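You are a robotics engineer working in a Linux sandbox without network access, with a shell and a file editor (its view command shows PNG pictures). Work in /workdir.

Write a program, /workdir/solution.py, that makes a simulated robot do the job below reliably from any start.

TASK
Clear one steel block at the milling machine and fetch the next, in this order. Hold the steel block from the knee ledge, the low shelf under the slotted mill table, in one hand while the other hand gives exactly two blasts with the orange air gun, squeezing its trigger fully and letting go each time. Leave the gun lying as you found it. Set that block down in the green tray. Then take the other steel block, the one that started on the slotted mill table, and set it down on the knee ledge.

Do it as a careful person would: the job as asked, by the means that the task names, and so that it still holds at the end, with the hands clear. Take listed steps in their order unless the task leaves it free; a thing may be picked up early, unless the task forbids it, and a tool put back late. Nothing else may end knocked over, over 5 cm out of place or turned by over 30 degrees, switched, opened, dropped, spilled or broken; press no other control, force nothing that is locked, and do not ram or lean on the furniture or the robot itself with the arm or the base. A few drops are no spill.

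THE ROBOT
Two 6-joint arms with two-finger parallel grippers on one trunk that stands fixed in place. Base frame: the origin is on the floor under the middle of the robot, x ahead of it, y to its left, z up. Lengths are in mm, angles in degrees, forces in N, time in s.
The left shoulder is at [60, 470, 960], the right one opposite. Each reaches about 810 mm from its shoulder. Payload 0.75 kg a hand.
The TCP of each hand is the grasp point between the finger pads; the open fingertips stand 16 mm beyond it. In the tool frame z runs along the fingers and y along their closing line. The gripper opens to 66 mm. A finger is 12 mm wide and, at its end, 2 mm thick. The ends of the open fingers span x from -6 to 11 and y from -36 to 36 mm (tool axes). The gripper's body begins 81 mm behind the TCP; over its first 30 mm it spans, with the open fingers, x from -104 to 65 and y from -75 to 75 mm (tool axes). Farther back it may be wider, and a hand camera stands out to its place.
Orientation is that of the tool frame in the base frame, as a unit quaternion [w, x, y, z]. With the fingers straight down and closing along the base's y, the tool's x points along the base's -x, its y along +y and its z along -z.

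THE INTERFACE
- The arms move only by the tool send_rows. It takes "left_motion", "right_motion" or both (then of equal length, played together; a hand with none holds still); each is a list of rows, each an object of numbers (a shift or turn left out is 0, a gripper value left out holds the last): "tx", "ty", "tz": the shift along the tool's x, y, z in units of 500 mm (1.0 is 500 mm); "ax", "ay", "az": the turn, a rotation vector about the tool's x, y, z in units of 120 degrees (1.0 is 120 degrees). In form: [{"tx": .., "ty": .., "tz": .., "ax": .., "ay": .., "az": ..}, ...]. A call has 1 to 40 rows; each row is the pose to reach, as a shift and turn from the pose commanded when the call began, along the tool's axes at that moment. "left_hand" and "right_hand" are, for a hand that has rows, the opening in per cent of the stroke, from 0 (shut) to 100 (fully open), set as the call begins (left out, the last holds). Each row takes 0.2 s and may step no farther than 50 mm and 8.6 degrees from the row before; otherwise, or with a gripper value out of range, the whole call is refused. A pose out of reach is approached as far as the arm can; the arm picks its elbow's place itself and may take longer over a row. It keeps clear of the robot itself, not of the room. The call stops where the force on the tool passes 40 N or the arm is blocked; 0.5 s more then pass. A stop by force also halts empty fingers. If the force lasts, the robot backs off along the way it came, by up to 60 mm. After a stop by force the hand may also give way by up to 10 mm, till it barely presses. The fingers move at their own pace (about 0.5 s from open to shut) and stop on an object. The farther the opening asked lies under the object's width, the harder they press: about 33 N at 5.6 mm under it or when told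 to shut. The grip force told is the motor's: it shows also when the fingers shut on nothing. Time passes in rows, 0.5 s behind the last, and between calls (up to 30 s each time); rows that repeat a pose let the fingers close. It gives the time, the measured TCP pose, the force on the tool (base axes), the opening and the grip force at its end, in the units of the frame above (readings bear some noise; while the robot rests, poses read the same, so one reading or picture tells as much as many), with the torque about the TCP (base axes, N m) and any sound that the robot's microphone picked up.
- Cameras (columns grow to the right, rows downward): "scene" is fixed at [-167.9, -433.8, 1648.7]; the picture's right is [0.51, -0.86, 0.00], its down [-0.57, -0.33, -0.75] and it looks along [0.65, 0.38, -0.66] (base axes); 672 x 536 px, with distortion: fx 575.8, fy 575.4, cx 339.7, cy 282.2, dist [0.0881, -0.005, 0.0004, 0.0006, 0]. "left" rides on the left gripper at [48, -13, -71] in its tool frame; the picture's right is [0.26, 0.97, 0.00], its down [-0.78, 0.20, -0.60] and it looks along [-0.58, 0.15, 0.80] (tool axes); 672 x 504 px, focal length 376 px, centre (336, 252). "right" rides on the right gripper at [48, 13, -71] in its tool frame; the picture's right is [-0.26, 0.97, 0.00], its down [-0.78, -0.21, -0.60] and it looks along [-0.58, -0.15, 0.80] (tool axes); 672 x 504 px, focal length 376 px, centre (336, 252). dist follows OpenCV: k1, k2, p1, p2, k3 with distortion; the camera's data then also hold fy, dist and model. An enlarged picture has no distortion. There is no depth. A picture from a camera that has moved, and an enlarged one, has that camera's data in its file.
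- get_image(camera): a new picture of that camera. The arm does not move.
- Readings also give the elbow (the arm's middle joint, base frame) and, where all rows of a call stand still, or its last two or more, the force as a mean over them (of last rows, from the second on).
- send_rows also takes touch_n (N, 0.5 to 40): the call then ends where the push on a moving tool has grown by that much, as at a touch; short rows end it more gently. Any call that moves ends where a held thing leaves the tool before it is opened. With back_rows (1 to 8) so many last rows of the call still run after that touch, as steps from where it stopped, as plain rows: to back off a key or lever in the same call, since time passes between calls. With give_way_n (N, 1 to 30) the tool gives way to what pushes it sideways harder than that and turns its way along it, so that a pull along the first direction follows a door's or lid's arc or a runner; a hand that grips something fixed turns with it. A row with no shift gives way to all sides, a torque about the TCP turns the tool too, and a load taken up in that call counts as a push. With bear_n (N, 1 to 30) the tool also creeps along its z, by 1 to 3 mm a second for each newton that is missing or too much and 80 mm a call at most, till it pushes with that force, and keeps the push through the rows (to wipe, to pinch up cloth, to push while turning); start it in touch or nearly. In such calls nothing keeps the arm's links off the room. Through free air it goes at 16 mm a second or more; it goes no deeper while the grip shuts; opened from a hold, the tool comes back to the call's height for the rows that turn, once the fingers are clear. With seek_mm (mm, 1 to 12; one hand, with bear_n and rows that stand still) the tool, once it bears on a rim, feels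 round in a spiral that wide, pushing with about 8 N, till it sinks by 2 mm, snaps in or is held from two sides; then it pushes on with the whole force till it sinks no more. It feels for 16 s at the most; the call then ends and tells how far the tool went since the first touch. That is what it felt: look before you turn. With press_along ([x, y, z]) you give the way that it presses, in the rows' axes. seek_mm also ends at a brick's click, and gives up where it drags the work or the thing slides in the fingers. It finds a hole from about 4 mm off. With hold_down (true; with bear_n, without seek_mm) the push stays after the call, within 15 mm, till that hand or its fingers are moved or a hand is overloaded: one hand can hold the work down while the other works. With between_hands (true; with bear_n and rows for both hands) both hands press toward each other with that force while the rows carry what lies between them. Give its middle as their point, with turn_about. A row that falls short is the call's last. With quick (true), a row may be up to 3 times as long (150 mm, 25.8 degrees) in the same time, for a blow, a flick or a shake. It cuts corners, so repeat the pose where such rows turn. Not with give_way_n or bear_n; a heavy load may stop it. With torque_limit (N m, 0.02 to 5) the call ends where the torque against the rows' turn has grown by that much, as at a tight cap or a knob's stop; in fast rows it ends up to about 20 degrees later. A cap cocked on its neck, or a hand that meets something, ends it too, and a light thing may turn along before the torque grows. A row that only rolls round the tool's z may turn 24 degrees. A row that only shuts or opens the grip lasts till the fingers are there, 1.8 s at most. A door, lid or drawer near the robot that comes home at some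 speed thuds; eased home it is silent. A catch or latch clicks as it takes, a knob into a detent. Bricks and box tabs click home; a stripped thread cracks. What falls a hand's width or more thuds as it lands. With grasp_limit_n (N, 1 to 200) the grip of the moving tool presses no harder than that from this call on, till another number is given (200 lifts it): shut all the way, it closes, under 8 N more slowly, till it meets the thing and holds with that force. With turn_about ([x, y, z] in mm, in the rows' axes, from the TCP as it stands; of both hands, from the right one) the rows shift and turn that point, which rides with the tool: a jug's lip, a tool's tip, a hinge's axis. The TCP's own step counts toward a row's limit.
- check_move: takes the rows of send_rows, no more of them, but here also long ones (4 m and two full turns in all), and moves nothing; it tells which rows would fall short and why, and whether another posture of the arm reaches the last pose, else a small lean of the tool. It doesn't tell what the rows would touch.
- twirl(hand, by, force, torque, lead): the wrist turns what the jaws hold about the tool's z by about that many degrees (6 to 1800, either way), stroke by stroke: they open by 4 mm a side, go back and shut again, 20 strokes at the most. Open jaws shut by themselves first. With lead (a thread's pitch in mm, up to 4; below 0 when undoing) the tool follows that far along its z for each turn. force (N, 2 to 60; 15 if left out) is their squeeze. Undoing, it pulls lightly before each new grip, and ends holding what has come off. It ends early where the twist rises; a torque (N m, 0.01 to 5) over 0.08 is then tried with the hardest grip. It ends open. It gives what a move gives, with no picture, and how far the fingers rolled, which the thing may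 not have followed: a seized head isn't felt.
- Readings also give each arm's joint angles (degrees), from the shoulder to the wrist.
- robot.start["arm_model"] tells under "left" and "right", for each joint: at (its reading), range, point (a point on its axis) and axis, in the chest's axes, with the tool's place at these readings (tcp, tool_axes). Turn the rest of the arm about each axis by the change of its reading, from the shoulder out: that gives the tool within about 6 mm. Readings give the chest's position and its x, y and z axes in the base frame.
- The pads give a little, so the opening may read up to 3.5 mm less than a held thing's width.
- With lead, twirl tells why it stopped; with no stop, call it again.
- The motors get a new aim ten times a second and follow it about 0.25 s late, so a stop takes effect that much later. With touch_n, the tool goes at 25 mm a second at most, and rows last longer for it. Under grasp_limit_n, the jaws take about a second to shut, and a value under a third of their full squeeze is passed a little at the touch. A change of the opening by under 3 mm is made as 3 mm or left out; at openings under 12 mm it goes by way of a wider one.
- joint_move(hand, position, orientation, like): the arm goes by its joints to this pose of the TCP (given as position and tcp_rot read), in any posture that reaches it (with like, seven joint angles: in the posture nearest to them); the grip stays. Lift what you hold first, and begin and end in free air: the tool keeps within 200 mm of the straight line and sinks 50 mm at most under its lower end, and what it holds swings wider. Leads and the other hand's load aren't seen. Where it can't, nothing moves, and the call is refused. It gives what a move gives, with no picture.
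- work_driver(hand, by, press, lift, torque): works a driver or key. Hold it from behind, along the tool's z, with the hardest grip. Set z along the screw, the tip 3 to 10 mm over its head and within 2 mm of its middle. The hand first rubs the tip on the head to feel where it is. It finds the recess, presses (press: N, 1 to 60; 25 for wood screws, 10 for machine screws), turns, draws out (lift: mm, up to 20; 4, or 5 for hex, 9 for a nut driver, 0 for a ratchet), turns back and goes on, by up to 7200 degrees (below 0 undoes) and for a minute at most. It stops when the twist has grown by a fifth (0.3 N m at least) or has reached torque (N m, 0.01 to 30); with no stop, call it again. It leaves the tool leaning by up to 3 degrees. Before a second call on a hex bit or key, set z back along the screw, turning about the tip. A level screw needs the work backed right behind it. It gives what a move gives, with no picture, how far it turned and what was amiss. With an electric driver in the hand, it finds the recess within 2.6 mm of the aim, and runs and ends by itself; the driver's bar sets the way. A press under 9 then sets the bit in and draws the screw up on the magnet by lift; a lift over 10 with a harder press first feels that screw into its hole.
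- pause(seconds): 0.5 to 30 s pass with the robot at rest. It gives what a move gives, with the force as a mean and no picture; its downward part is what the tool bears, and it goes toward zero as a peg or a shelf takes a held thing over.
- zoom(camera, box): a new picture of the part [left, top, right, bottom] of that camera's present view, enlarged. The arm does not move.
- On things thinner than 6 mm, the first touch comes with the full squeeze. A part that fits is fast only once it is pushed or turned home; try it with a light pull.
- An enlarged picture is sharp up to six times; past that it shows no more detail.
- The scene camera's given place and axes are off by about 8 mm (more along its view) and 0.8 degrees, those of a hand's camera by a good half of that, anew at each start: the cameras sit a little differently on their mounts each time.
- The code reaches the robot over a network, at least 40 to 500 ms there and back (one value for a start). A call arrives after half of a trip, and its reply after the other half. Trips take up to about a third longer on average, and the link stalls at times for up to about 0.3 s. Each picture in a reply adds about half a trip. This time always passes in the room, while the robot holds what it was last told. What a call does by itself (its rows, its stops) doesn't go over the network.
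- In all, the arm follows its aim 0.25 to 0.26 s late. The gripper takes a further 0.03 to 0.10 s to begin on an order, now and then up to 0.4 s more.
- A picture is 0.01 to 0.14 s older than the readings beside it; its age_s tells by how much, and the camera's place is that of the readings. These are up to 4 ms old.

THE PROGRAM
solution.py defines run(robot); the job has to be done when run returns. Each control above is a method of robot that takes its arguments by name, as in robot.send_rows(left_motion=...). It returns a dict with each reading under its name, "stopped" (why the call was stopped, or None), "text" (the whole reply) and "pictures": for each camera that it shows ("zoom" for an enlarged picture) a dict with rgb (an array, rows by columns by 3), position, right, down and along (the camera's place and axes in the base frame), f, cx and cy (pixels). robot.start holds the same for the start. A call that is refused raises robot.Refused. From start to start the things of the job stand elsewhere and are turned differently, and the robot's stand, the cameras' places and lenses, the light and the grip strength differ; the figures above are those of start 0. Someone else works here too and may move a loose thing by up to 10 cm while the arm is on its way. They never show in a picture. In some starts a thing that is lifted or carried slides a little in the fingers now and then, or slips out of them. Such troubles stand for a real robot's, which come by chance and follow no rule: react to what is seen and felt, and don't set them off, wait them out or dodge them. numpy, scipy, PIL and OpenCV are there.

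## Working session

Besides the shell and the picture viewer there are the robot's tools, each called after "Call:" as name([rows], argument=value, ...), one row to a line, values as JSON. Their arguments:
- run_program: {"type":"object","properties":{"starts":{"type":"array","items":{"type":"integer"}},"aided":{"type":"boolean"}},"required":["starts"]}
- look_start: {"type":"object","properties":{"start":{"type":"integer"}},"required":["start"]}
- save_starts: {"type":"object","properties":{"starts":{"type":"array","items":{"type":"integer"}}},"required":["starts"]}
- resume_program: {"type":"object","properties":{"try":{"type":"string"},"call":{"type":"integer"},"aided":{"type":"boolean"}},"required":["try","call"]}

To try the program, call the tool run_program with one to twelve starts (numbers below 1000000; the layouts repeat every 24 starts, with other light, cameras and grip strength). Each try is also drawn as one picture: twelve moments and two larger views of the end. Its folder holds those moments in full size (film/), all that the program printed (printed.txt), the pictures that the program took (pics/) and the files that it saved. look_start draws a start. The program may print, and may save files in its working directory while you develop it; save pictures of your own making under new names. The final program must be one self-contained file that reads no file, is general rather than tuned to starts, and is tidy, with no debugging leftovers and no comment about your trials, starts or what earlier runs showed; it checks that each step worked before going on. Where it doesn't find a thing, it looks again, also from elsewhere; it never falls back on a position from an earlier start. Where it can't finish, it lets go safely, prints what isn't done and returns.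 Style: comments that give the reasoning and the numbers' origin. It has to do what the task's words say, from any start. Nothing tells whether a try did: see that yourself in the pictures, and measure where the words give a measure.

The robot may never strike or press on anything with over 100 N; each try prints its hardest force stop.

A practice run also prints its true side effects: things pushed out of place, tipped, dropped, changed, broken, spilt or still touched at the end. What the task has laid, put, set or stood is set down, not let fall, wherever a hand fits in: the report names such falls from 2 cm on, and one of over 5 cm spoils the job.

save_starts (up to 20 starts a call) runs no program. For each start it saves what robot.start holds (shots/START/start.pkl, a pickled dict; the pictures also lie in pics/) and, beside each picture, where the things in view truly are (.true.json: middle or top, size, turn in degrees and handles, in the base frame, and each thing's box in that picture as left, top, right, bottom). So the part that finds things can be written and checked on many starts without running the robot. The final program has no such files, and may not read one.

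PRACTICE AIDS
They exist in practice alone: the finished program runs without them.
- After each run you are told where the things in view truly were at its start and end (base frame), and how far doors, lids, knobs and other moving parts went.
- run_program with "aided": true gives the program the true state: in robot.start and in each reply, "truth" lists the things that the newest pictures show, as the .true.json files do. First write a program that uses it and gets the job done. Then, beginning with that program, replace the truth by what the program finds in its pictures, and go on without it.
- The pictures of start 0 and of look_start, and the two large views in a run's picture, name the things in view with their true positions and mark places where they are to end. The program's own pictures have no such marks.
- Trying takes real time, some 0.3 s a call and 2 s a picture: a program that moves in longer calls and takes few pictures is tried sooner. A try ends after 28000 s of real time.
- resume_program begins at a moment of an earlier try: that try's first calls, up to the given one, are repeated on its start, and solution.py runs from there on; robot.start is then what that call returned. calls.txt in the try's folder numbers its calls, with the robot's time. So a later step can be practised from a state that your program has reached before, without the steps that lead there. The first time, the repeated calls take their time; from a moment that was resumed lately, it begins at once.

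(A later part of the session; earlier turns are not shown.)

View /workdir/my/mleft.png

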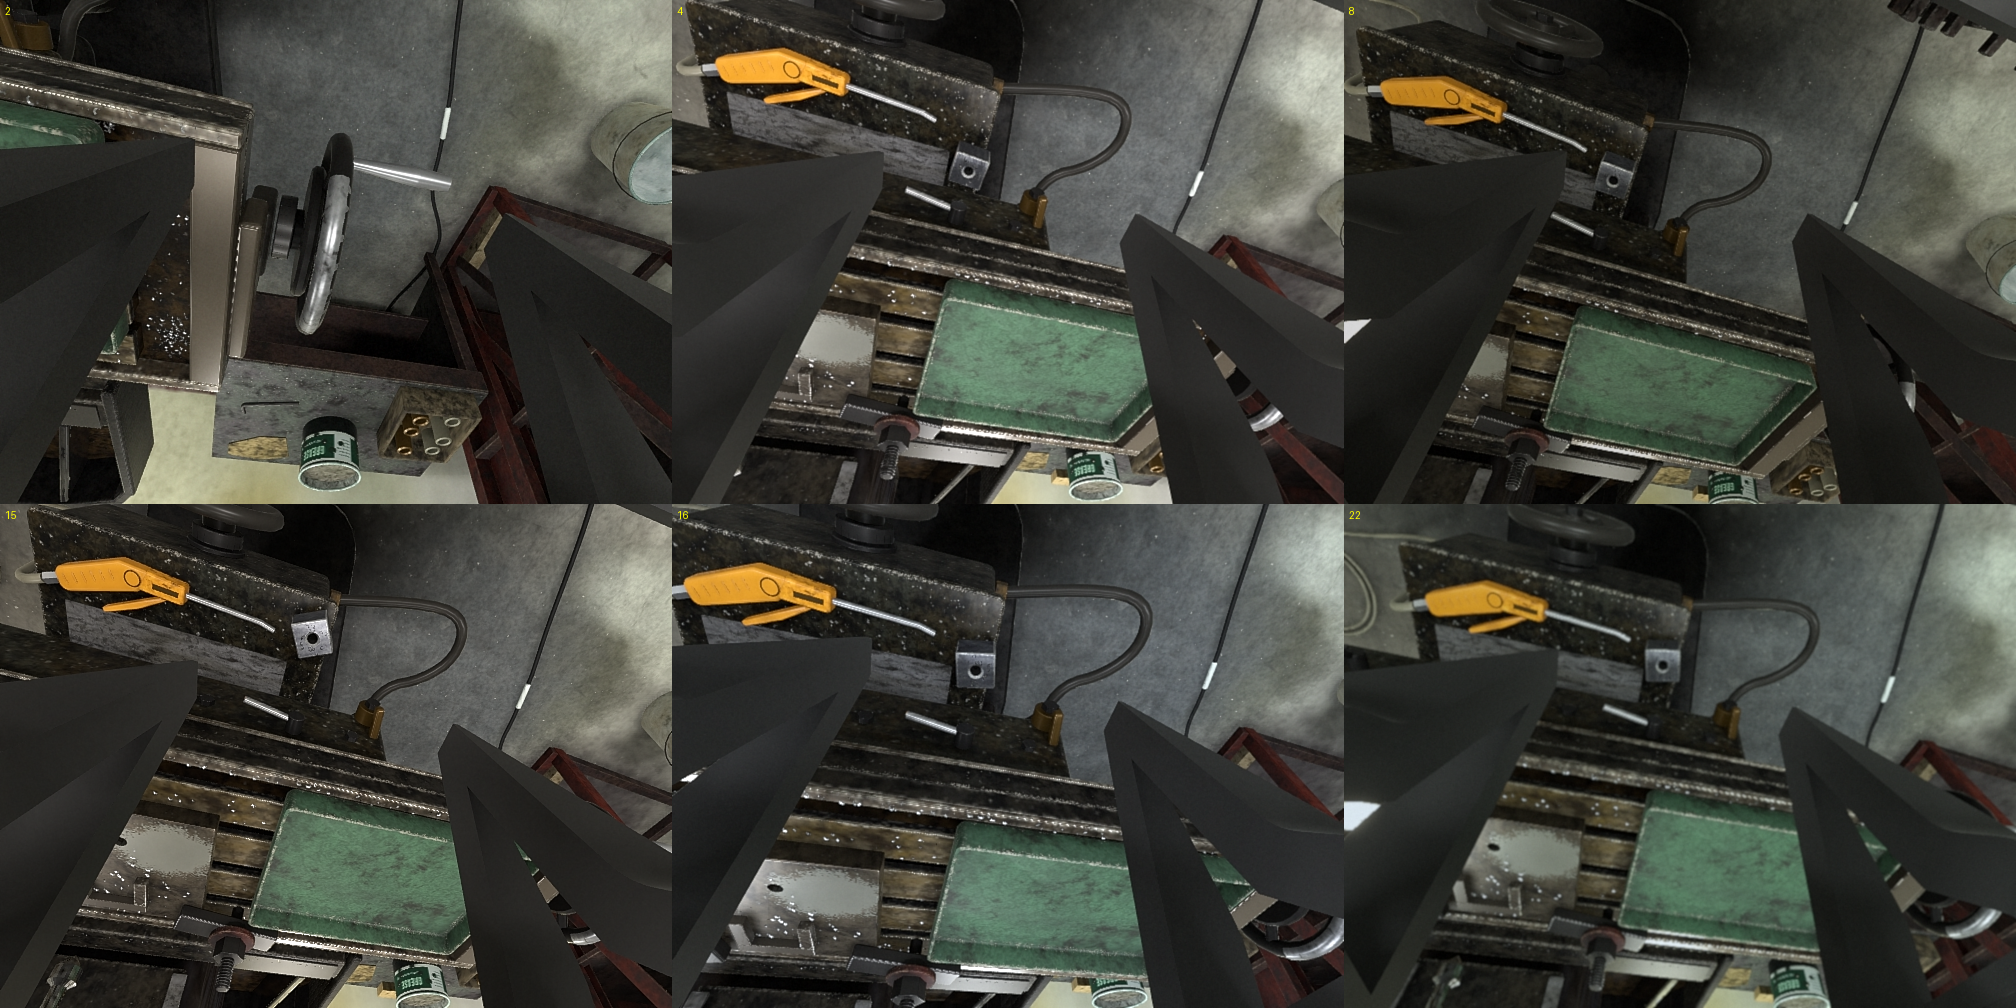

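```bash
cd /workdir; cat > solution.py <<'EOF'
import numpy as np, pickle
def proj(p, X):
    d=np.asarray(X,float)-p['position']; z=d@p['along']
    return np.array([p['cx']+p['f']*(d@p['right'])/z, p['cy']+p['f']*(d@p['down'])/z]), z
def run(robot):
    s=robot.start; p=s['pictures']['scene']
    T={t['name']+('_top' if 'top' in t else ''):t for t in s['truth']} if isinstance(s['truth'],list) else None
    print(type(s['truth']), list(T))
    L=np.array(T['mill knee ledge_top']['top'])
    out=[]
    for X,half in [(L+[20,0,30],260),(np.array(T['half-chamfered steel block']['centre']),70),(L+[0,-50,10],110),(np.array(T['raw steel block']['centre']),70)]:
        uv,z=proj(p,X); h=half*p['f']/z
        box=[max(0,uv[0]-h*1.25),max(0,uv[1]-h),min(672,uv[0]+h*1.25),min(536,uv[1]+h)]
        r=robot.zoom(camera='scene',box=[int(b) for b in box])
        print(r['text']); print({k:(v if k!='rgb' else v.shape) for k,v in r['pictures']['zoom'].items()}, list(r))
EOF
```

```text
(no output)
```

Call:
run_program(starts=[7,12,22], aided=true)

```text
start 7: the program ran to its end; ended at 0 s after 4 calls; force stops 0; side effects: none; picture: runs/003_start7/film.png
truly, at the start (base frame, mm): half-chamfered steel block middle [385.0, -25.0, 746.0], turned -74.0 degrees; orange air gun trigger middle [417.0, -234.0, 738.0], turned to -0.0 degrees (shut 0.0, open 14.0); green tray top [560.0, 106.0, 942.0], turned -91.0 degrees; raw steel block middle [623.0, -333.0, 958.0], turned -55.0 degrees; mill knee ledge top [400.0, -175.0, 728.0], turned -90.0 degrees; left table handwheel middle [558.0, 386.0, 873.0], turned to 0.0 degrees (shut 0.0, open 360.0); spindle middle [625.0, -170.0, 1168.0], turned to 0.0 degrees (shut 0.0, open 360.0); quill lock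 lever middle [593.0, -298.0, 1332.0], turned to 0.0 degrees (shut 0.0, open 80.0); saddle lock lever middle [463.0, -372.0, 805.0], turned to 0.0 degrees (shut 0.0, open 70.0); quill middle [625.0, -170.0, 1292.0], slid to -0.0 (shut 0.0, open 60.0); mill table middle [599.0, -146.0, 911.0], slid to 0.0 (shut -60.0, open 60.0); air blow gun middle [402.0, -201.0, 739.0], turned -94.0 degrees; flat file middle [631.0, -576.0, 947.0], turned -94.0 degrees; table lock lever middle [470.0, -35.0, 815.0], turned to 0.0 degrees (shut 0.0, open 70.0); green tray middle [560.0, 106.0, 954.0], turned -90.0 degrees
truly, at the end (base frame, mm): half-chamfered steel block middle [385.0, -25.0, 746.0], turned -74.0 degrees; orange air gun trigger middle [417.0, -234.0, 738.0], turned to -0.0 degrees (shut 0.0, open 14.0); green tray top [560.0, 106.0, 942.0], turned -91.0 degrees; raw steel block middle [623.0, -333.0, 958.0], turned -55.0 degrees; mill knee ledge top [400.0, -175.0, 728.0], turned -90.0 degrees; left table handwheel middle [558.0, 386.0, 873.0], turned to 0.0 degrees (shut 0.0, open 360.0); spindle middle [625.0, -170.0, 1168.0], turned to 0.0 degrees (shut 0.0, open 360.0); quill lock lever middle [593.0, -298.0, 1332.0], turned to 0.0 degrees (shut 0.0, open 80.0); saddle lock lever middle [463.0, -372.0, 805.0], turned to 0.0 degrees (shut 0.0, open 70.0); quill middle [625.0, -170.0, 1292.0], slid to -0.0 (shut 0.0, open 60.0); mill table middle [599.0, -146.0, 911.0], slid to 0.0 (shut -60.0, open 60.0); air blow gun middle [402.0, -201.0, 739.0], turned -94.0 degrees; flat file middle [631.0, -576.0, 947.0], turned -94.0 degrees; table lock lever middle [470.0, -35.0, 815.0], turned to 0.0 degrees (shut 0.0, open 70.0); green tray middle [560.0, 106.0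, 954.0], turned -90.0 degrees
truly, parts that move: orange air gun trigger turns from 0 (shut) to 14 (open) degrees: -0 at the start, -0 to -0 on the way, -0 at the end; left table handwheel turns from 0 (shut) to 360 (open) degrees: 0 at the start, 0 to 0 on the way, 0 at the end; spindle turns from 0 (shut) to 360 (open) degrees: 0 at the start, 0 to 0 on the way, 0 at the end; quill lock lever turns from 0 (shut) to 80 (open) degrees: 0 at the start, 0 to 0 on the way, 0 at the end; saddle lock lever turns from 0 (shut) to 70 (open) degrees: 0 at the start, 0 to 0 on the way, 0 at the end; quill slides from 0 (shut) to 60 (open) mm: -0 at the start, -0 to -0 on the way, -0 at the end; mill table slides from -60 (shut) to 60 (open) mm: 0 at the start, 0 to 0 on the way, 0 at the end; table lock lever turns from 0 (shut) to 70 (open) degrees: 0 at the start, 0 to 0 on the way, 0 at the end
<class 'list'> ['half-chamfered steel block', 'orange air gun trigger', 'green tray_top', 'raw steel block', 'mill knee ledge_top', 'left table handwheel', 'spindle', 'quill lock lever', 'saddle lock lever', 'quill', 'mill table', 'air blow gun', 'flat file', 'table lock lever', 'green tray']
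1.68 times; it has an f, cx and cy of its own
{'position': array([-296. , -430.6, 1455.1]), 'right': array([ 0.4779, -0.8784,  0.    ]), 'down': array([-0.4374, -0.238 , -0.8672]), 'along': array([ 0.7617,  0.4145, -0.498 ]), 'f': 1045.6, 'cx': 216.6, 'cy': 75.2, 'age_s': 0.101, 'rgb': (538, 672, 3)} ['stopped', 'text', '1.68 times; it has an f, cx and cy of its own', 'truth', 'pictures']
6.42 times; it has an f, cx and cy of its own
{'position': array([-296. , -430.6, 1455.1]), 'right': array([ 0.4779, -0.8784,  0.    ]), 'down': array([-0.4374, -0.238 , -0.8672]), 'along': array([ 0.7617,  0.4145, -0.498 ]), 'f': 4004.4, 'cx': 458.9, 'cy': -573.1, 'age_s': 0.098, 'rgb': (538, 672, 3)} ['stopped', 'text', '6.42 times; it has an f, cx and cy of its own', 'truth', 'pictures']
3.86 times; it has an f, cx and cy of its own
{'position': array([-296. , -430.6, 1455.1]), 'right': array([ 0.4779, -0.8784,  0.    ]), 'down': array([-0.4374, -0.238 , -0.8672]), 'along': array([ 0.7617,  0.4145, -0.498 ]), 'f': 2406.4, 'cx': -35.5, 'cy': -384.5, 'age_s': 0.108, 'rgb': (538, 672, 3)} ['stopped', 'text', '3.86 times; it has an f, cx and cy of its own', 'truth', 'pictures']
6.08 times; it has an f, cx and cy of its own
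{'position': array([-296. , -430.6, 1455.1]), 'right': array([ 0.4779, -0.8784,  0.    ]), 'down': array([-0.4374, -0.238 , -0.8672]), 'along': array([ 0.7617,  0.4145, -0.498 ]), 'f': 3792.7, 'cx': -1000.6, 'cy': 248.9, 'age_s': 0.095, 'rgb': (538, 672, 3)} ['stopped', 'text', '6.08 times; it has an f, cx and cy of its own', 'truth', 'pictures']

start 12: the program ran to its end; ended at 1 s after 4 calls; force stops 0; side effects: none; picture: runs/003_start12/film.png
truly, at the start (base frame, mm): half-chamfered steel block middle [386.0, 72.0, 746.0], turned 179.0 degrees; orange air gun trigger middle [417.0, -134.0, 738.0], turned to -0.0 degrees (shut 0.0, open 14.0); green tray top [560.0, 205.0, 942.0], turned -91.0 degrees; raw steel block middle [505.0, -307.0, 958.0], turned -38.0 degrees; mill knee ledge top [400.0, -75.0, 728.0], turned -90.0 degrees; left table handwheel middle [558.0, 485.0, 873.0], turned to 0.0 degrees (shut 0.0, open 360.0); mains switch middle [458.0, -125.0, 1422.0], turned to 90.0 degrees (shut 0.0, open 90.0); spindle middle [625.0, -70.0, 1168.0], turned to 0.0 degrees (shut 0.0, open 360.0); quill lock lever middle [593.0, -198.0, 1332.0], turned to 0.0 degrees (shut 0.0, open 80.0); green tray middle [560.0, 205.0, 954.0], turned -90.0 degrees; saddle lock lever middle [463.0, -272.0, 805.0], turned to 0.0 degrees (shut 0.0, open 70.0); quill middle [625.0, -70.0, 1292.0], slid to -0.0 (shut 0.0, open 60.0); mill table middle [599.0, -46.0, 911.0], slid to 0.0 (shut -60.0, open 60.0); air blow gun middle [402.0, -101.0, 739.0], turned -94.0 degrees; table lock lever middle [470.0, 65.0, 815.0], turned to 0.0 degrees (shut 0.0, open 70.0); flat file middle [631.0, -476.0, 947.0], turned -94.0 degrees
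truly, at the end (base frame, mm): half-chamfered steel block middle [386.0, 72.0, 746.0], turned 179.0 degrees; orange air gun trigger middle [417.0, -134.0, 738.0], turned to -0.0 degrees (shut 0.0, open 14.0); green tray top [560.0, 205.0, 942.0], turned -91.0 degrees; raw steel block middle [505.0, -307.0, 958.0], turned -38.0 degrees; mill knee ledge top [400.0, -75.0, 728.0], turned -90.0 degrees; left table handwheel middle [558.0, 485.0, 873.0], turned to 0.0 degrees (shut 0.0, open 360.0); mains switch middle [458.0, -125.0, 1422.0], turned to 90.0 degrees (shut 0.0, open 90.0); spindle middle [625.0, -70.0, 1168.0], turned to 0.0 degrees (shut 0.0, open 360.0); quill lock lever middle [593.0, -198.0, 1332.0], turned to 0.0 degrees (shut 0.0, open 80.0); green tray middle [560.0, 205.0, 954.0], turned -90.0 degrees; saddle lock lever middle [463.0, -272.0, 805.0], turned to 0.0 degrees (shut 0.0, open 70.0); quill middle [625.0, -70.0, 1292.0], slid to -0.0 (shut 0.0, open 60.0); mill table middle [599.0, -46.0, 911.0], slid to 0.0 (shut -60.0, open 60.0); air blow gun middle [402.0, -101.0, 739.0], turned -94.0 degrees; table lock lever middle [470.0, 65.0, 815.0], turned to 0.0 degrees (shut 0.0, open 70.0); flat file middle [631.0, -476.0, 947.0], turned -94.0 degrees
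truly, parts that move: orange air gun trigger turns from 0 (shut) to 14 (open) degrees: -0 at the start, -0 to -0 on the way, -0 at the end; left table handwheel turns from 0 (shut) to 360 (open) degrees: 0 at the start, 0 to 0 on the way, 0 at the end; mains switch turns from 0 (shut) to 90 (open) degrees: 90 at the start, 90 to 90 on the way, 90 at the end; spindle turns from 0 (shut) to 360 (open) degrees: 0 at the start, 0 to 0 on the way, 0 at the end; quill lock lever turns from 0 (shut) to 80 (open) degrees: 0 at the start, 0 to 0 on the way, 0 at the end; saddle lock lever turns from 0 (shut) to 70 (open) degrees: 0 at the start, 0 to 0 on the way, 0 at the end; quill slides from 0 (shut) to 60 (open) mm: -0 at the start, -0 to -0 on the way, -0 at the end; mill table slides from -60 (shut) to 60 (open) mm: 0 at the start, 0 to 0 on the way, 0 at the end
<class 'list'> ['half-chamfered steel block', 'orange air gun trigger', 'green tray_top', 'raw steel block', 'mill knee ledge_top', 'left table handwheel', 'mains switch', 'spindle', 'quill lock lever', 'green tray', 'saddle lock lever', 'quill', 'mill table', 'air blow gun', 'table lock lever', 'flat file']
1.96 times; it has an f, cx and cy of its own
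{'position': array([  60.4,  534.3, 1710.4]), 'right': array([-0.8511, -0.525 ,  0.    ]), 'down': array([-0.3641,  0.5902, -0.7205]), 'along': array([ 0.3783, -0.6132, -0.6934]), 'f': 1216.5, 'cx': 322.9, 'cy': 68.9, 'age_s': 0.106, 'rgb': (538, 672, 3)} ['stopped', 'text', '1.96 times; it has an f, cx and cy of its own', 'truth', 'pictures']
6.69 times; it has an f, cx and cy of its own
{'position': array([  60.4,  534.3, 1710.4]), 'right': array([-0.8511, -0.525 ,  0.    ]), 'down': array([-0.3641,  0.5902, -0.7205]), 'along': array([ 0.3783, -0.6132, -0.6934]), 'f': 4148.2, 'cx': 470.4, 'cy': -887.9, 'age_s': 0.096, 'rgb': (538, 672, 3)} ['stopped', 'text', '6.69 times; it has an f, cx and cy of its own', 'truth', 'pictures']
4.78 times; it has an f, cx and cy of its own
{'position': array([  60.4,  534.3, 1710.4]), 'right': array([-0.8511, -0.525 ,  0.    ]), 'down': array([-0.3641,  0.5902, -0.7205]), 'along': array([ 0.3783, -0.6132, -0.6934]), 'f': 2962.6, 'cx': 199.0, 'cy': -189.4, 'age_s': 0.106, 'rgb': (538, 672, 3)} ['stopped', 'text', '4.78 times; it has an f, cx and cy of its own', 'truth', 'pictures']
7.48 times; it has an f, cx and cy of its own
{'position': array([  60.4,  534.3, 1710.4]), 'right': array([-0.8511, -0.525 ,  0.    ]), 'down': array([-0.3641,  0.5902, -0.7205]), 'along': array([ 0.3783, -0.6132, -0.6934]), 'f': 4635.8, 'cx': 94.9, 'cy': 718.2, 'age_s': 0.116, 'rgb': (538, 672, 3)} ['stopped', 'text', '7.48 times; it has an f, cx and cy of its own', 'truth', 'pictures']

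start 22: the program ran to its end; ended at 1 s after 4 calls; force stops 0; side effects: none; picture: runs/003_start22/film.png
truly, at the start (base frame, mm): half-chamfered steel block middle [415.0, 73.0, 746.0], turned -79.0 degrees; orange air gun trigger middle [417.0, -134.0, 738.0], turned to -0.0 degrees (shut 0.0, open 14.0); green tray top [560.0, 206.0, 942.0], turned -91.0 degrees; raw steel block middle [568.0, -250.0, 958.0], turned -45.0 degrees; mill knee ledge top [400.0, -75.0, 728.0], turned -90.0 degrees; spindle middle [625.0, -70.0, 1168.0], turned to 0.0 degrees (shut 0.0, open 360.0); green tray middle [560.0, 206.0, 954.0], turned -90.0 degrees; table lock lever middle [470.0, 65.0, 815.0], turned to 0.0 degrees (shut 0.0, open 70.0); saddle lock lever middle [463.0, -272.0, 805.0], turned to 0.0 degrees (shut 0.0, open 70.0); quill middle [625.0, -70.0, 1292.0], slid to -0.0 (shut 0.0, open 60.0); mill table middle [599.0, -46.0, 911.0], slid to 0.0 (shut -60.0, open 60.0); air blow gun middle [402.0, -101.0, 739.0], turned -94.0 degrees; flat file middle [631.0, -476.0, 947.0], turned -94.0 degrees
truly, at the end (base frame, mm): half-chamfered steel block middle [415.0, 73.0, 746.0], turned -79.0 degrees; orange air gun trigger middle [417.0, -134.0, 738.0], turned to -0.0 degrees (shut 0.0, open 14.0); green tray top [560.0, 206.0, 942.0], turned -91.0 degrees; raw steel block middle [568.0, -250.0, 958.0], turned -45.0 degrees; mill knee ledge top [400.0, -75.0, 728.0], turned -90.0 degrees; spindle middle [625.0, -70.0, 1168.0], turned to 0.0 degrees (shut 0.0, open 360.0); green tray middle [560.0, 206.0, 954.0], turned -90.0 degrees; table lock lever middle [470.0, 65.0, 815.0], turned to 0.0 degrees (shut 0.0, open 70.0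); saddle lock lever middle [463.0, -272.0, 805.0], turned to 0.0 degrees (shut 0.0, open 70.0); quill middle [625.0, -70.0, 1292.0], slid to -0.0 (shut 0.0, open 60.0); mill table middle [599.0, -46.0, 911.0], slid to 0.0 (shut -60.0, open 60.0); air blow gun middle [402.0, -101.0, 739.0], turned -94.0 degrees; flat file middle [631.0, -476.0, 947.0], turned -94.0 degrees
truly, parts that move: orange air gun trigger turns from 0 (shut) to 14 (open) degrees: -0 at the start, -0 to -0 on the way, -0 at the end; spindle turns from 0 (shut) to 360 (open) degrees: 0 at the start, 0 to 0 on the way, 0 at the end; table lock lever turns from 0 (shut) to 70 (open) degrees: 0 at the start, 0 to 0 on the way, 0 at the end; saddle lock lever turns from 0 (shut) to 70 (open) degrees: 0 at the start, 0 to 0 on the way, 0 at the end; quill slides from 0 (shut) to 60 (open) mm: -0 at the start, -0 to -0 on the way, -0 at the end; mill table slides from -60 (shut) to 60 (open) mm: 0 at the start, 0 to 0 on the way, 0 at the end
<class 'list'> ['half-chamfered steel block', 'orange air gun trigger', 'green tray_top', 'raw steel block', 'mill knee ledge_top', 'spindle', 'green tray', 'table lock lever', 'saddle lock lever', 'quill', 'mill table', 'air blow gun', 'flat file']
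1.63 times; it has an f, cx and cy of its own
{'position': array([ 416.8,  668.2, 1571.6]), 'right': array([-0.9997,  0.0252,  0.    ]), 'down': array([ 0.0176,  0.6996, -0.7143]), 'along': array([-0.018 , -0.7141, -0.6999]), 'f': 1145.0, 'cx': 359.4, 'cy': 206.5, 'age_s': 0.101, 'rgb': (538, 672, 3)} ['stopped', 'text', '1.63 times; it has an f, cx and cy of its own', 'truth', 'pictures']
5.52 times; it has an f, cx and cy of its own
{'position': array([ 416.8,  668.2, 1571.6]), 'right': array([-0.9997,  0.0252,  0.    ]), 'down': array([ 0.0176,  0.6996, -0.7143]), 'along': array([-0.018 , -0.7141, -0.6999]), 'f': 3881.4, 'cx': 389.5, 'cy': -395.2, 'age_s': 0.058, 'rgb': (538, 672, 3)} ['stopped', 'text', '5.52 times; it has an f, cx and cy of its own', 'truth', 'pictures']
3.98 times; it has an f, cx and cy of its own
{'position': array([ 416.8,  668.2, 1571.6]), 'right': array([-0.9997,  0.0252,  0.    ]), 'down': array([ 0.0176,  0.6996, -0.7143]), 'along': array([-0.018 , -0.7141, -0.6999]), 'f': 2803.8, 'cx': 346.7, 'cy': 172.0, 'age_s': 0.082, 'rgb': (538, 672, 3)} ['stopped', 'text', '3.98 times; it has an f, cx and cy of its own', 'truth', 'pictures']
5.93 times; it has an f, cx and cy of its own
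{'position': array([ 416.8,  668.2, 1571.6]), 'right': array([-0.9997,  0.0252,  0.    ]), 'down': array([ 0.0176,  0.6996, -0.7143]), 'along': array([-0.018 , -0.7141, -0.6999]), 'f': 4175.8, 'cx': 1006.9, 'cy': 1046.6, 'age_s': 0.095, 'rgb': (538, 672, 3)} ['stopped', 'text', '5.93 times; it has an f, cx and cy of its own', 'truth', 'pictures']
```

```bash
cd /workdir; ls -R runs/003_start7 | head -50; cat runs/003_start7/calls.txt; python3 -c "
from PIL import Image
import glob
M=Image.new('RGB',(672*3,538*3))
for j,s in enumerate([7,12,22]):
  for i,f in enumerate(sorted(glob.glob(f'runs/003_start{s}/pics/*zoom*.png'))[:3]):
    M.paste(Image.open(f),(i*672,j*538))
M.save('my/a.png')
"
```

```text
runs/003_start7:
calls.txt
film
film.png
pics
printed.txt
solution.py

runs/003_start7/film:
00_0s.png
01_0s.png
02_0s.png
03_0s.png
04_0s.png
05_0s.png
06_0s.png
07_0s.png
08_0s.png
09_0s.png
10_0s.png
11_0s.png

runs/003_start7/pics:
000_left.json
000_left.png
000_right.json
000_right.png
000_scene.json
000_scene.png
001_zoom.json
001_zoom.png
002_zoom.json
002_zoom.png
003_zoom.json
003_zoom.png
004_zoom.json
004_zoom.png
1 0.1 s zoom
2 0.2 s zoom
3 0.3 s zoom
4 0.4 s zoom
```

View /workdir/my/a.png

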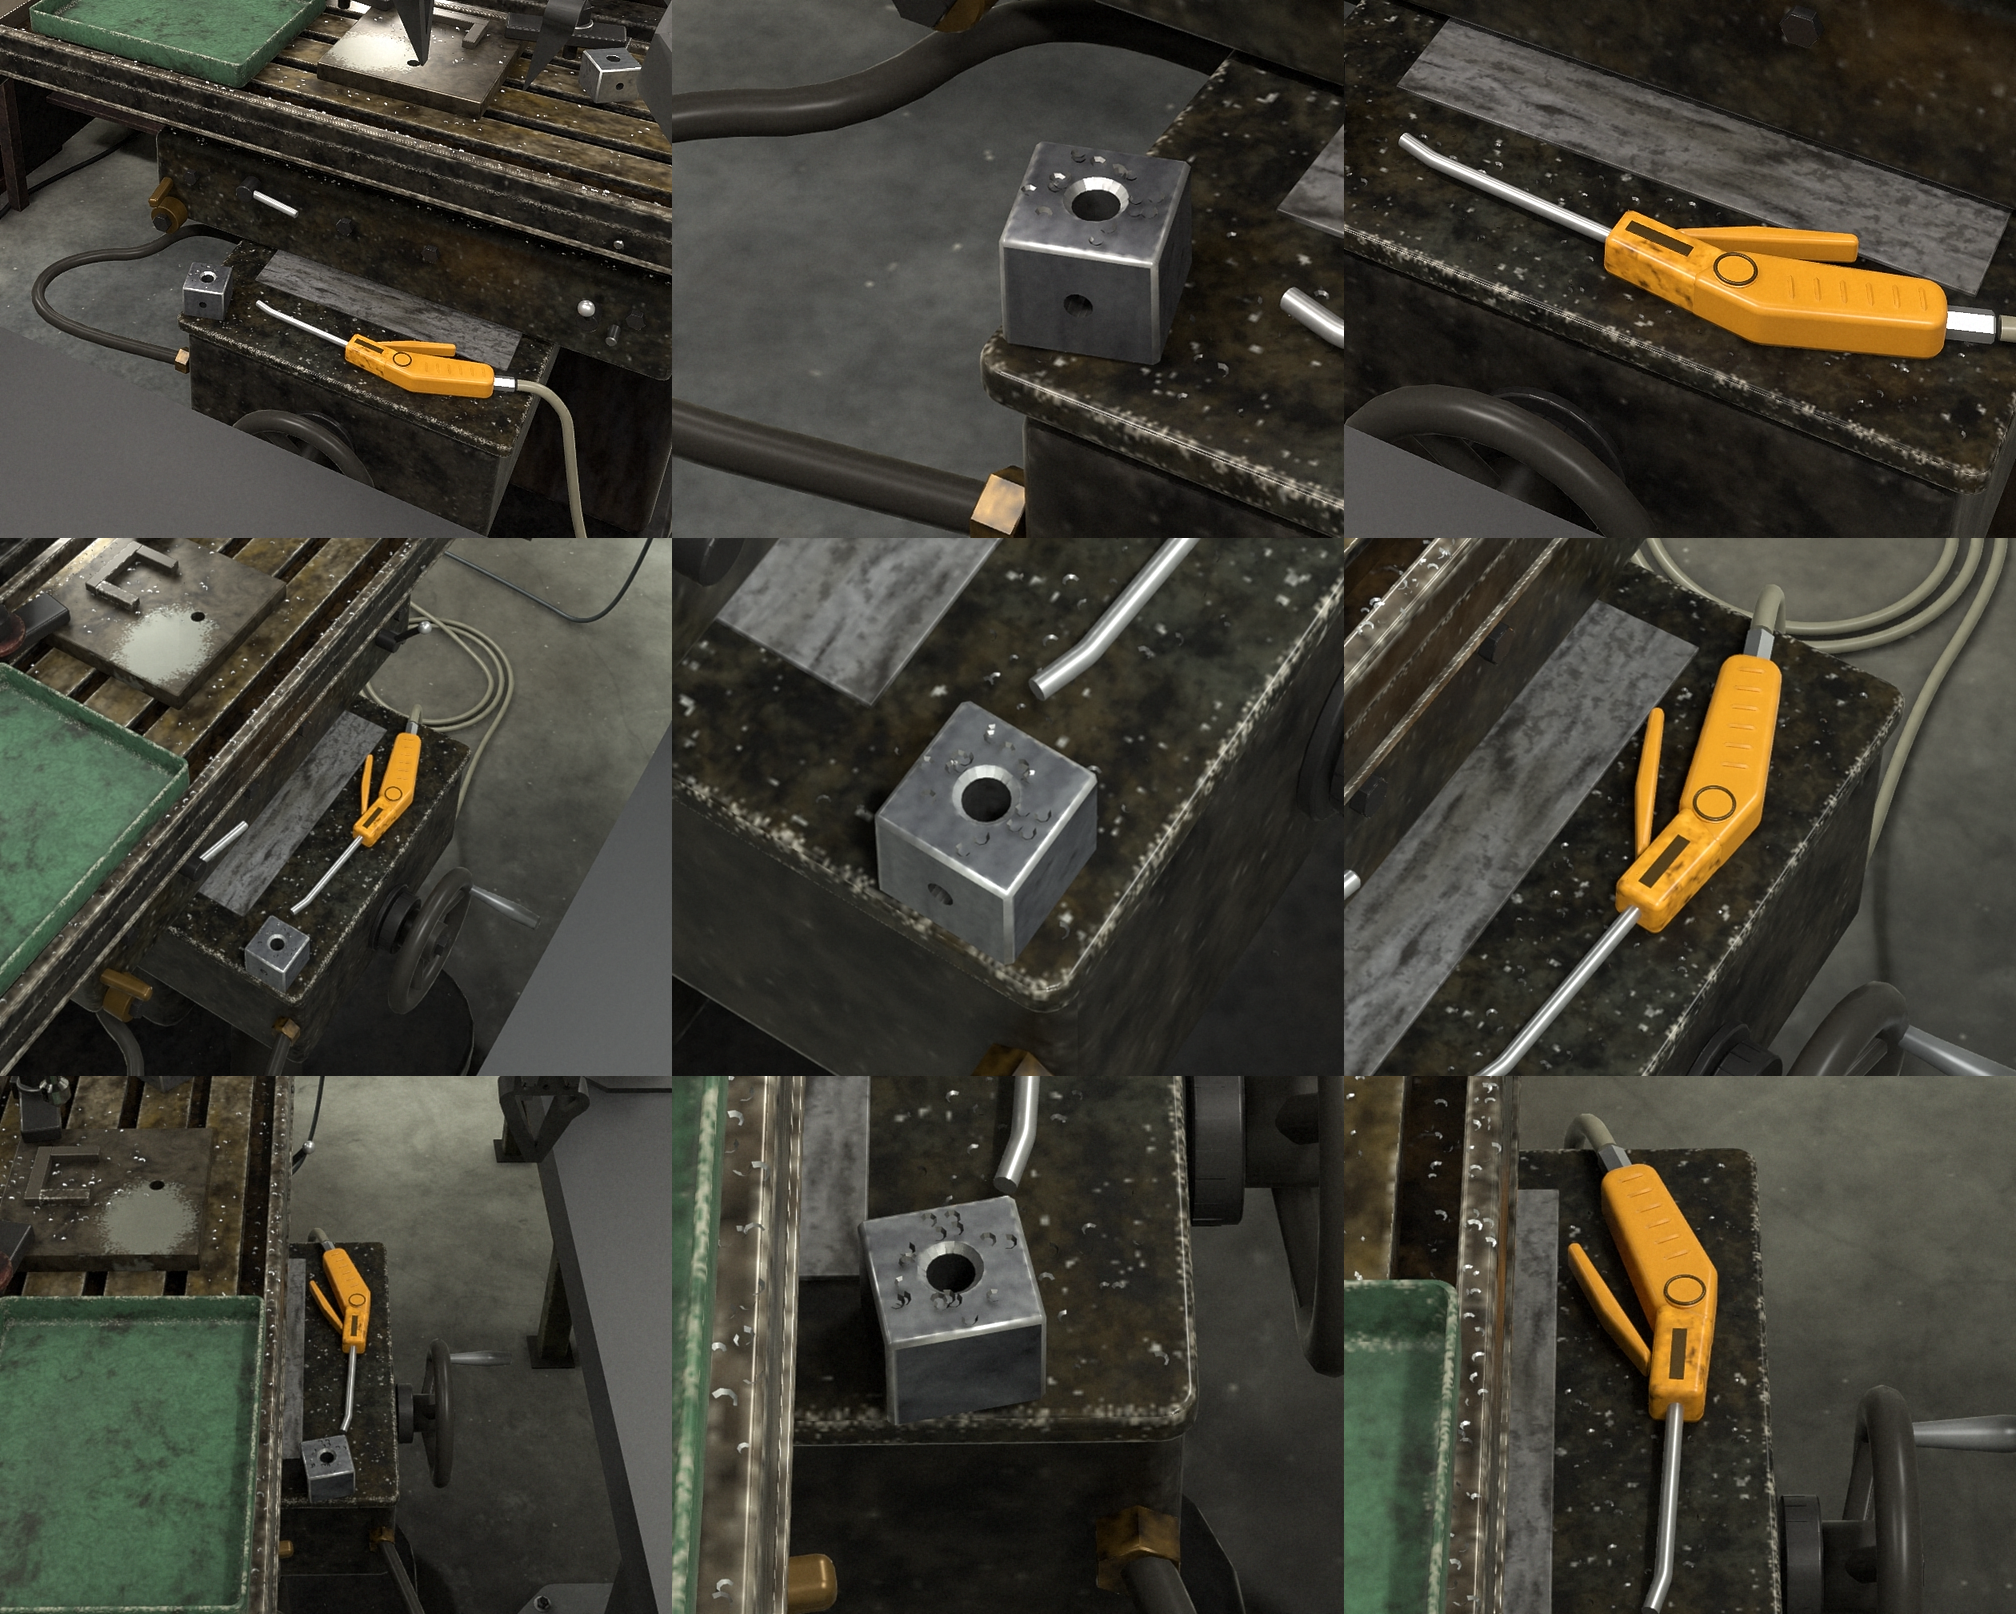

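```bash
cd /workdir; cat > dev.py <<'EOF'
import json, numpy as np, cv2
from PIL import Image, ImageDraw
from scipy.spatial.transform import Rotation as Rot
from scipy.optimize import least_squares
def load(path):
    p=json.load(open(path.replace('.png','.json')))
    for k in ('position','right','down','along'): p[k]=np.array(p[k],float)
    p['rgb']=np.array(Image.open(path).convert('RGB')); return p
def proj(p,X):
    d=np.atleast_2d(np.asarray(X,float))-p['position']; z=d@p['along']
    x=(d@p['right'])/z; y=(d@p['down'])/z
    if 'dist' in p:
        k1,k2,p1,p2,k3=p['dist']; r2=x*x+y*y; g=1+k1*r2+k2*r2**2+k3*r2**3
        x,y=x*g+2*p1*x*y+p2*(r2+2*x*x), y*g+p1*(r2+2*y*y)+2*p2*x*y
    return np.stack([p['cx']+p['f']*x,p['cy']+p.get('fy',p['f'])*y],-1)
def ray(p,uv):
    uv=np.atleast_2d(np.asarray(uv,float))
    if 'dist' in p:
        K=np.array([[p['f'],0,p['cx']],[0,p.get('fy',p['f']),p['cy']],[0,0,1]])
        xy=cv2.undistortPoints(uv.reshape(-1,1,2),K,np.array(p['dist'],float)).reshape(-1,2)
    else: xy=(uv-[p['cx'],p['cy']])/p['f']
    return xy[:,:1]*p['right']+xy[:,1:]*p['down']+p['along']
def plane(p,uv,ax,val):
    d=ray(p,uv); t=(val-p['position'][ax])/d[:,ax]; return p['position']+d*t[:,None]
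def moved(p,v):
    q=dict(p); R=Rot.from_rotvec(v[:3]).as_matrix()
    for k in ('right','down','along'): q[k]=R@p[k]
    q['position']=p['position']+v[3:6]; return q
def gridview(p,out,s=2,step=50,box=None):
    im=Image.fromarray(p['rgb']); 
    box=box or (0,0,im.width,im.height)
    im=im.crop(box); im=im.resize((im.width*s,im.height*s),Image.LANCZOS)
    a=np.array(im).astype(float); a=255*(a/255)**0.65; im=Image.fromarray(a.astype(np.uint8))
    d=ImageDraw.Draw(im)
    for x in range(0,672,step):
        for y in range(0,538,step):
            X,Y=(x-box[0])*s,(y-box[1])*s
            d.line([X-3,Y,X+3,Y],fill='cyan'); d.line([X,Y-3,X,Y+3],fill='cyan')
        d.text(((x-box[0])*s+2,2),str(x),fill='yellow')
    for y in range(0,538,step): d.text((2,(y-box[1])*s+2),str(y),fill='yellow')
    if out: im.save(out)
    return im
def montage(ims,cols,out,scale=1):
    ims=[Image.fromarray(i) if isinstance(i,np.ndarray) else (Image.open(i) if isinstance(i,str) else i) for i in ims]
    w=int(max(i.width for i in ims)*scale); h=int(max(i.height for i in ims)*scale)
    M=Image.new('RGB',(w*cols,h*((len(ims)+cols-1)//cols)))
    for k,i in enumerate(ims): M.paste(i.resize((int(i.width*scale),int(i.height*scale)),Image.LANCZOS),((k%cols)*w,(k//cols)*h))
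    M.save(out)
EOF
cat > solution.py <<'EOF'
import numpy as np, pickle
from scipy.spatial.transform import Rotation as Rot
def proj(p, X):
    d=np.asarray(X,float)-p['position']; z=d@p['along']
    return np.array([p['cx']+p['f']*(d@p['right'])/z, p['cy']+p['f']*(d@p['down'])/z]), z
def q2R(q): return Rot.from_quat([q[1],q[2],q[3],q[0]]).as_matrix()
def R2q(R):
    q=Rot.from_matrix(R).as_quat(); return [float(q[3]),float(q[0]),float(q[1]),float(q[2])]
def ori(az,tilt,roll=0):
    return (Rot.from_euler('z',az,degrees=True)*Rot.from_euler('y',180-tilt,degrees=True)*Rot.from_euler('z',roll,degrees=True)).as_matrix()
def run(robot):
    s=robot.start; p=s['pictures']['scene']
    def zoom(X,half):
        uv,z=proj(p,X); h=half*p['f']/z
        box=[max(0,uv[0]-h*1.25),max(0,uv[1]-h),min(672,uv[0]+h*1.25),min(536,uv[1]+h)]
        return robot.zoom(camera='scene',box=[int(b) for b in box])
    log=[]
    def jm(hand,P,R):
        try:
            r=robot.joint_move(hand=hand,position=list(map(float,P)),orientation=R2q(R))
        except robot.Refused as e:
            print('refused',e); return None
        print(r['text']); return r
    # gripper seen from the side by the scene camera
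    for az in (0,45,90,-45,-90):
        r=jm('left',[290,60,1000],ori(az,0))
        z=zoom([290,60,1100],170)
        log.append((r,z))
    for R in (ori(-45,80),ori(-80,85)):
        r=jm('left',[330,250,900],R)
        log.append((r,robot.get_image(camera='left')))
    pickle.dump(log,open('log.pkl','wb'))
EOF
```

```text
(no output)
```

Call:
run_program(starts=[22])

```text
start 22: the program ran to its end; ended at 17 s after 14 calls; force stops 0; side effects: none; picture: runs/004_start22/film.png
truly, at the start (base frame, mm): half-chamfered steel block middle [415.0, 73.0, 746.0], turned -79.0 degrees; orange air gun trigger middle [417.0, -134.0, 738.0], turned to -0.0 degrees (shut 0.0, open 14.0); green tray top [560.0, 206.0, 942.0], turned -91.0 degrees; raw steel block middle [568.0, -250.0, 958.0], turned -45.0 degrees; mill knee ledge top [400.0, -75.0, 728.0], turned -90.0 degrees; spindle middle [625.0, -70.0, 1168.0], turned to 0.0 degrees (shut 0.0, open 360.0); green tray middle [560.0, 206.0, 954.0], turned -90.0 degrees; table lock lever middle [470.0, 65.0, 815.0], turned to 0.0 degrees (shut 0.0, open 70.0); saddle lock lever middle [463.0, -272.0, 805.0], turned to 0.0 degrees (shut 0.0, open 70.0); quill middle [625.0, -70.0, 1292.0], slid to -0.0 (shut 0.0, open 60.0); mill table middle [599.0, -46.0, 911.0], slid to 0.0 (shut -60.0, open 60.0); air blow gun middle [402.0, -101.0, 739.0], turned -94.0 degrees; flat file middle [631.0, -476.0, 947.0], turned -94.0 degrees
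truly, at the end (base frame, mm): half-chamfered steel block middle [415.0, 73.0, 746.0], turned -79.0 degrees; orange air gun trigger middle [417.0, -134.0, 738.0], turned to -0.0 degrees (shut 0.0, open 14.0); green tray top [560.0, 206.0, 942.0], turned -91.0 degrees; raw steel block middle [568.0, -250.0, 958.0], turned -45.0 degrees; mill knee ledge top [400.0, -75.0, 728.0], turned -90.0 degrees; green tray middle [560.0, 206.0, 954.0], turned -90.0 degrees; table lock lever middle [470.0, 65.0, 815.0], turned to 0.0 degrees (shut 0.0, open 70.0); mains switch middle [458.0, -125.0, 1422.0], turned to 90.0 degrees (shut 0.0, open 90.0); spindle middle [625.0, -70.0, 1168.0], turned to 0.0 degrees (shut 0.0, open 360.0); quill lock lever middle [593.0, -198.0, 1332.0], turned to 0.0 degrees (shut 0.0, open 80.0); saddle lock lever middle [463.0, -272.0, 805.0], turned to 0.0 degrees (shut 0.0, open 70.0); quill middle [625.0, -70.0, 1292.0], slid to -0.0 (shut 0.0, open 60.0); speed dial middle [458.0, -125.0, 1475.0], turned to 0.0 degrees (shut -50.0, open 50.0); mill table middle [599.0, -46.0, 911.0], slid to 0.0 (shut -60.0, open 60.0); air blow gun middle [402.0, -101.0, 739.0], turned -94.0 degrees; cross feed handwheel middle [306.0, -73.0, 645.0], turned to 0.0 degrees (shut 0.0, open 360.0)
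truly, parts that move: orange air gun trigger turns from 0 (shut) to 14 (open) degrees: -0 at the start, -0 to -0 on the way, -0 at the end; spindle turns from 0 (shut) to 360 (open) degrees: 0 at the start, 0 to 0 on the way, 0 at the end; table lock lever turns from 0 (shut) to 70 (open) degrees: 0 at the start, 0 to 0 on the way, 0 at the end; saddle lock lever turns from 0 (shut) to 70 (open) degrees: 0 at the start, 0 to 0 on the way, 0 at the end; quill slides from 0 (shut) to 60 (open) mm: -0 at the start, -0 to -0 on the way, -0 at the end; mill table slides from -60 (shut) to 60 (open) mm: 0 at the start, 0 to 0 on the way, 0 at the end; cross feed handwheel turns from 0 (shut) to 360 (open) degrees: 0 at the start, 0 to 0 on the way, 0 at the end; saddle slides from -20 (shut) to 40 (open) mm: 0 at the start, 0 to 0 on the way, 0 at the end
ht_position: [297.6, -191.5, 1127.8]
right_tcp_rot: [-0.003, 0.0, 1.0, -0.003]
right_force: [1.1, 0.9, 2.3]
right_wrist_torque: [-0.16, 0.06, -0.02]
right_gripper_width: 65.9
right_finger_force: 0.1
right_joint angles: [49.4, 3.2, 0.0, 73.0, 0.1, 104.3, 49.4]
right_elbow: [109.8, -412.1, 1255.8]
chest position: [-0.0, -0.1, 959.9]
chest axes: [[1.0, 0.0, 0.0], [0.0, 1.0, 0.0], [0.0, 0.0, 1.0]]
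t: 9.5
left_position: [289.9, 59.9, 980.2]
left_tcp_rot: [-0.021, 0.703, 0.711, 0.006]
left_force: [9.6, -16.7, 1.9]
left_wrist_torque: [0.13, 0.12, 0.03]
left_gripper_width: 65.9
left_finger_force: 0.0
left_joint angles: [60.7, 24.9, 0.0, 70.3, 0.0, 87.3, -28.7]
left_elbow: [148.0, 313.0, 1206.8]
right_position: [297.7, -191.6, 1127.7]
right_tcp_rot: [-0.003, 0.0, 1.0, -0.003]
right_force: [0.4, 1.7, 1.6]
right_wrist_torque: [-0.17, 0.0, 0.01]
right_gripper_width: 65.9
right_finger_force: 0.0
right_joint angles: [49.4, 3.2, 0.0, 73.0, 0.1, 104.2, 49.4]
right_elbow: [109.8, -412.1, 1255.8]
chest position: [-0.0, -0.1, 959.9]
chest axes: [[1.0, 0.0, 0.0], [0.0, 1.0, 0.0], [0.0, 0.0, 1.0]]
t: 13.9
left_position: [330.4, 249.7, 890.5]
left_tcp_rot: [0.584, 0.296, 0.716, -0.244]
left_force: [6.9, -6.3, -13.0]
left_wrist_torque: [0.43, 0.3, 0.09]
left_gripper_width: 65.9
left_finger_force: 0.0
left_joint angles: [31.6, 16.8, 0.0, 160.9, -13.6, -76.2, 0.7]
left_elbow: [182.0, 395.0, 1230.0]
right_position: [297.7, -191.6, 1127.7]
right_tcp_rot: [-0.003, 0.0, 1.0, -0.003]
right_force: [1.2, 0.9, 0.7]
right_wrist_torque: [-0.09, -0.05, -0.06]
right_gripper_width: 65.9
right_finger_force: 0.2
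right_joint angles: [49.4, 3.2, 0.0, 73.0, 0.1, 104.2, 49.4]
right_elbow: [109.8, -412.1, 1255.8]
chest position: [-0.0, -0.1, 959.9]
chest axes: [[1.0, 0.0, 0.0], [0.0, 1.0, 0.0], [0.0, 0.0, 1.0]]
t: 16.3
left_position: [327.1, 249.8, 897.4]
left_tcp_rot: [0.514, 0.473, 0.569, -0.434]
left_force: [-9.4, -0.3, 8.9]
left_wrist_torque: [0.49, 0.01, 0.17]
left_gripper_width: 65.9
left_finger_force: 0.0
left_joint angles: [6.0, 23.7, 0.0, 145.1, -75.3, -81.5, 11.2]
left_elbow: [233.8, 452.0, 1210.9]
right_position: [297.9, -191.7, 1127.8]
right_tcp_rot: [-0.003, 0.0, 1.0, -0.003]
right_force: [1.2, 1.1, 0.7]
right_wrist_torque: [-0.11, 0.0, -0.04]
right_gripper_width: 65.9
right_finger_force: 0.1
right_joint angles: [49.4, 3.2, 0.0, 73.0, 0.1, 104.2, 49.4]
right_elbow: [109.8, -412.1, 1255.8]
chest position: [-0.0, -0.1, 959.9]
chest axes: [[1.0, 0.0, 0.0], [0.0, 1.0, 0.0], [0.0, 0.0, 1.0]]
```

```bash
cd /workdir; cat runs/004_start22/calls.txt; ls runs/004_start22 runs/004_start22/pics; python3 -c "
from dev import *
import pickle
log=pickle.load(open('runs/004_start22/log.pkl','rb'))
ims=[]
for r,z in log:
    p=list(z['pictures'].values())[0]
    print(r['left_position'],r['left_force'],list(r.get('pictures',{})))
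    ims.append((255*(p['rgb']/255)**0.7).astype(np.uint8))
montage(ims[:5]+ims[6:],3,'my/a.png')
"
```

```text
1 1.5 s joint_move
2 1.6 s zoom
3 3.2 s joint_move
4 3.4 s zoom
5 4.9 s joint_move
6 5.1 s zoom
7 7.8 s joint_move
8 8.0 s zoom
9 9.5 s joint_move
10 9.7 s zoom
11 13.9 s joint_move
12 14.1 s get_image
13 16.3 s joint_move
14 16.4 s get_image
runs/004_start22:
calls.txt
film
film.png
log.pkl
pics
printed.txt
solution.py

runs/004_start22/pics:
000_left.json
000_left.png
000_right.json
000_right.png
000_scene.json
000_scene.png
002_zoom.json
002_zoom.png
004_zoom.json
004_zoom.png
006_zoom.json
006_zoom.png
009_zoom.json
009_zoom.png
011_zoom.json
011_zoom.png
014_left.json
014_left.png
016_left.json
016_left.png
[289.2, 58.1, 979.6] [11.0, -23.4, 4.3] []
[289.8, 59.2, 979.2] [7.9, -13.8, 0.2] []
[290.1, 59.3, 979.3] [5.5, -9.3, -2.2] []
[289.8, 59.8, 980.0] [3.8, -6.9, -3.6] []
[289.9, 59.9, 980.2] [9.6, -16.7, 1.9] []
[330.4, 249.7, 890.5] [6.9, -6.3, -13.0] []
[327.1, 249.8, 897.4] [-9.4, -0.3, 8.9] []
```

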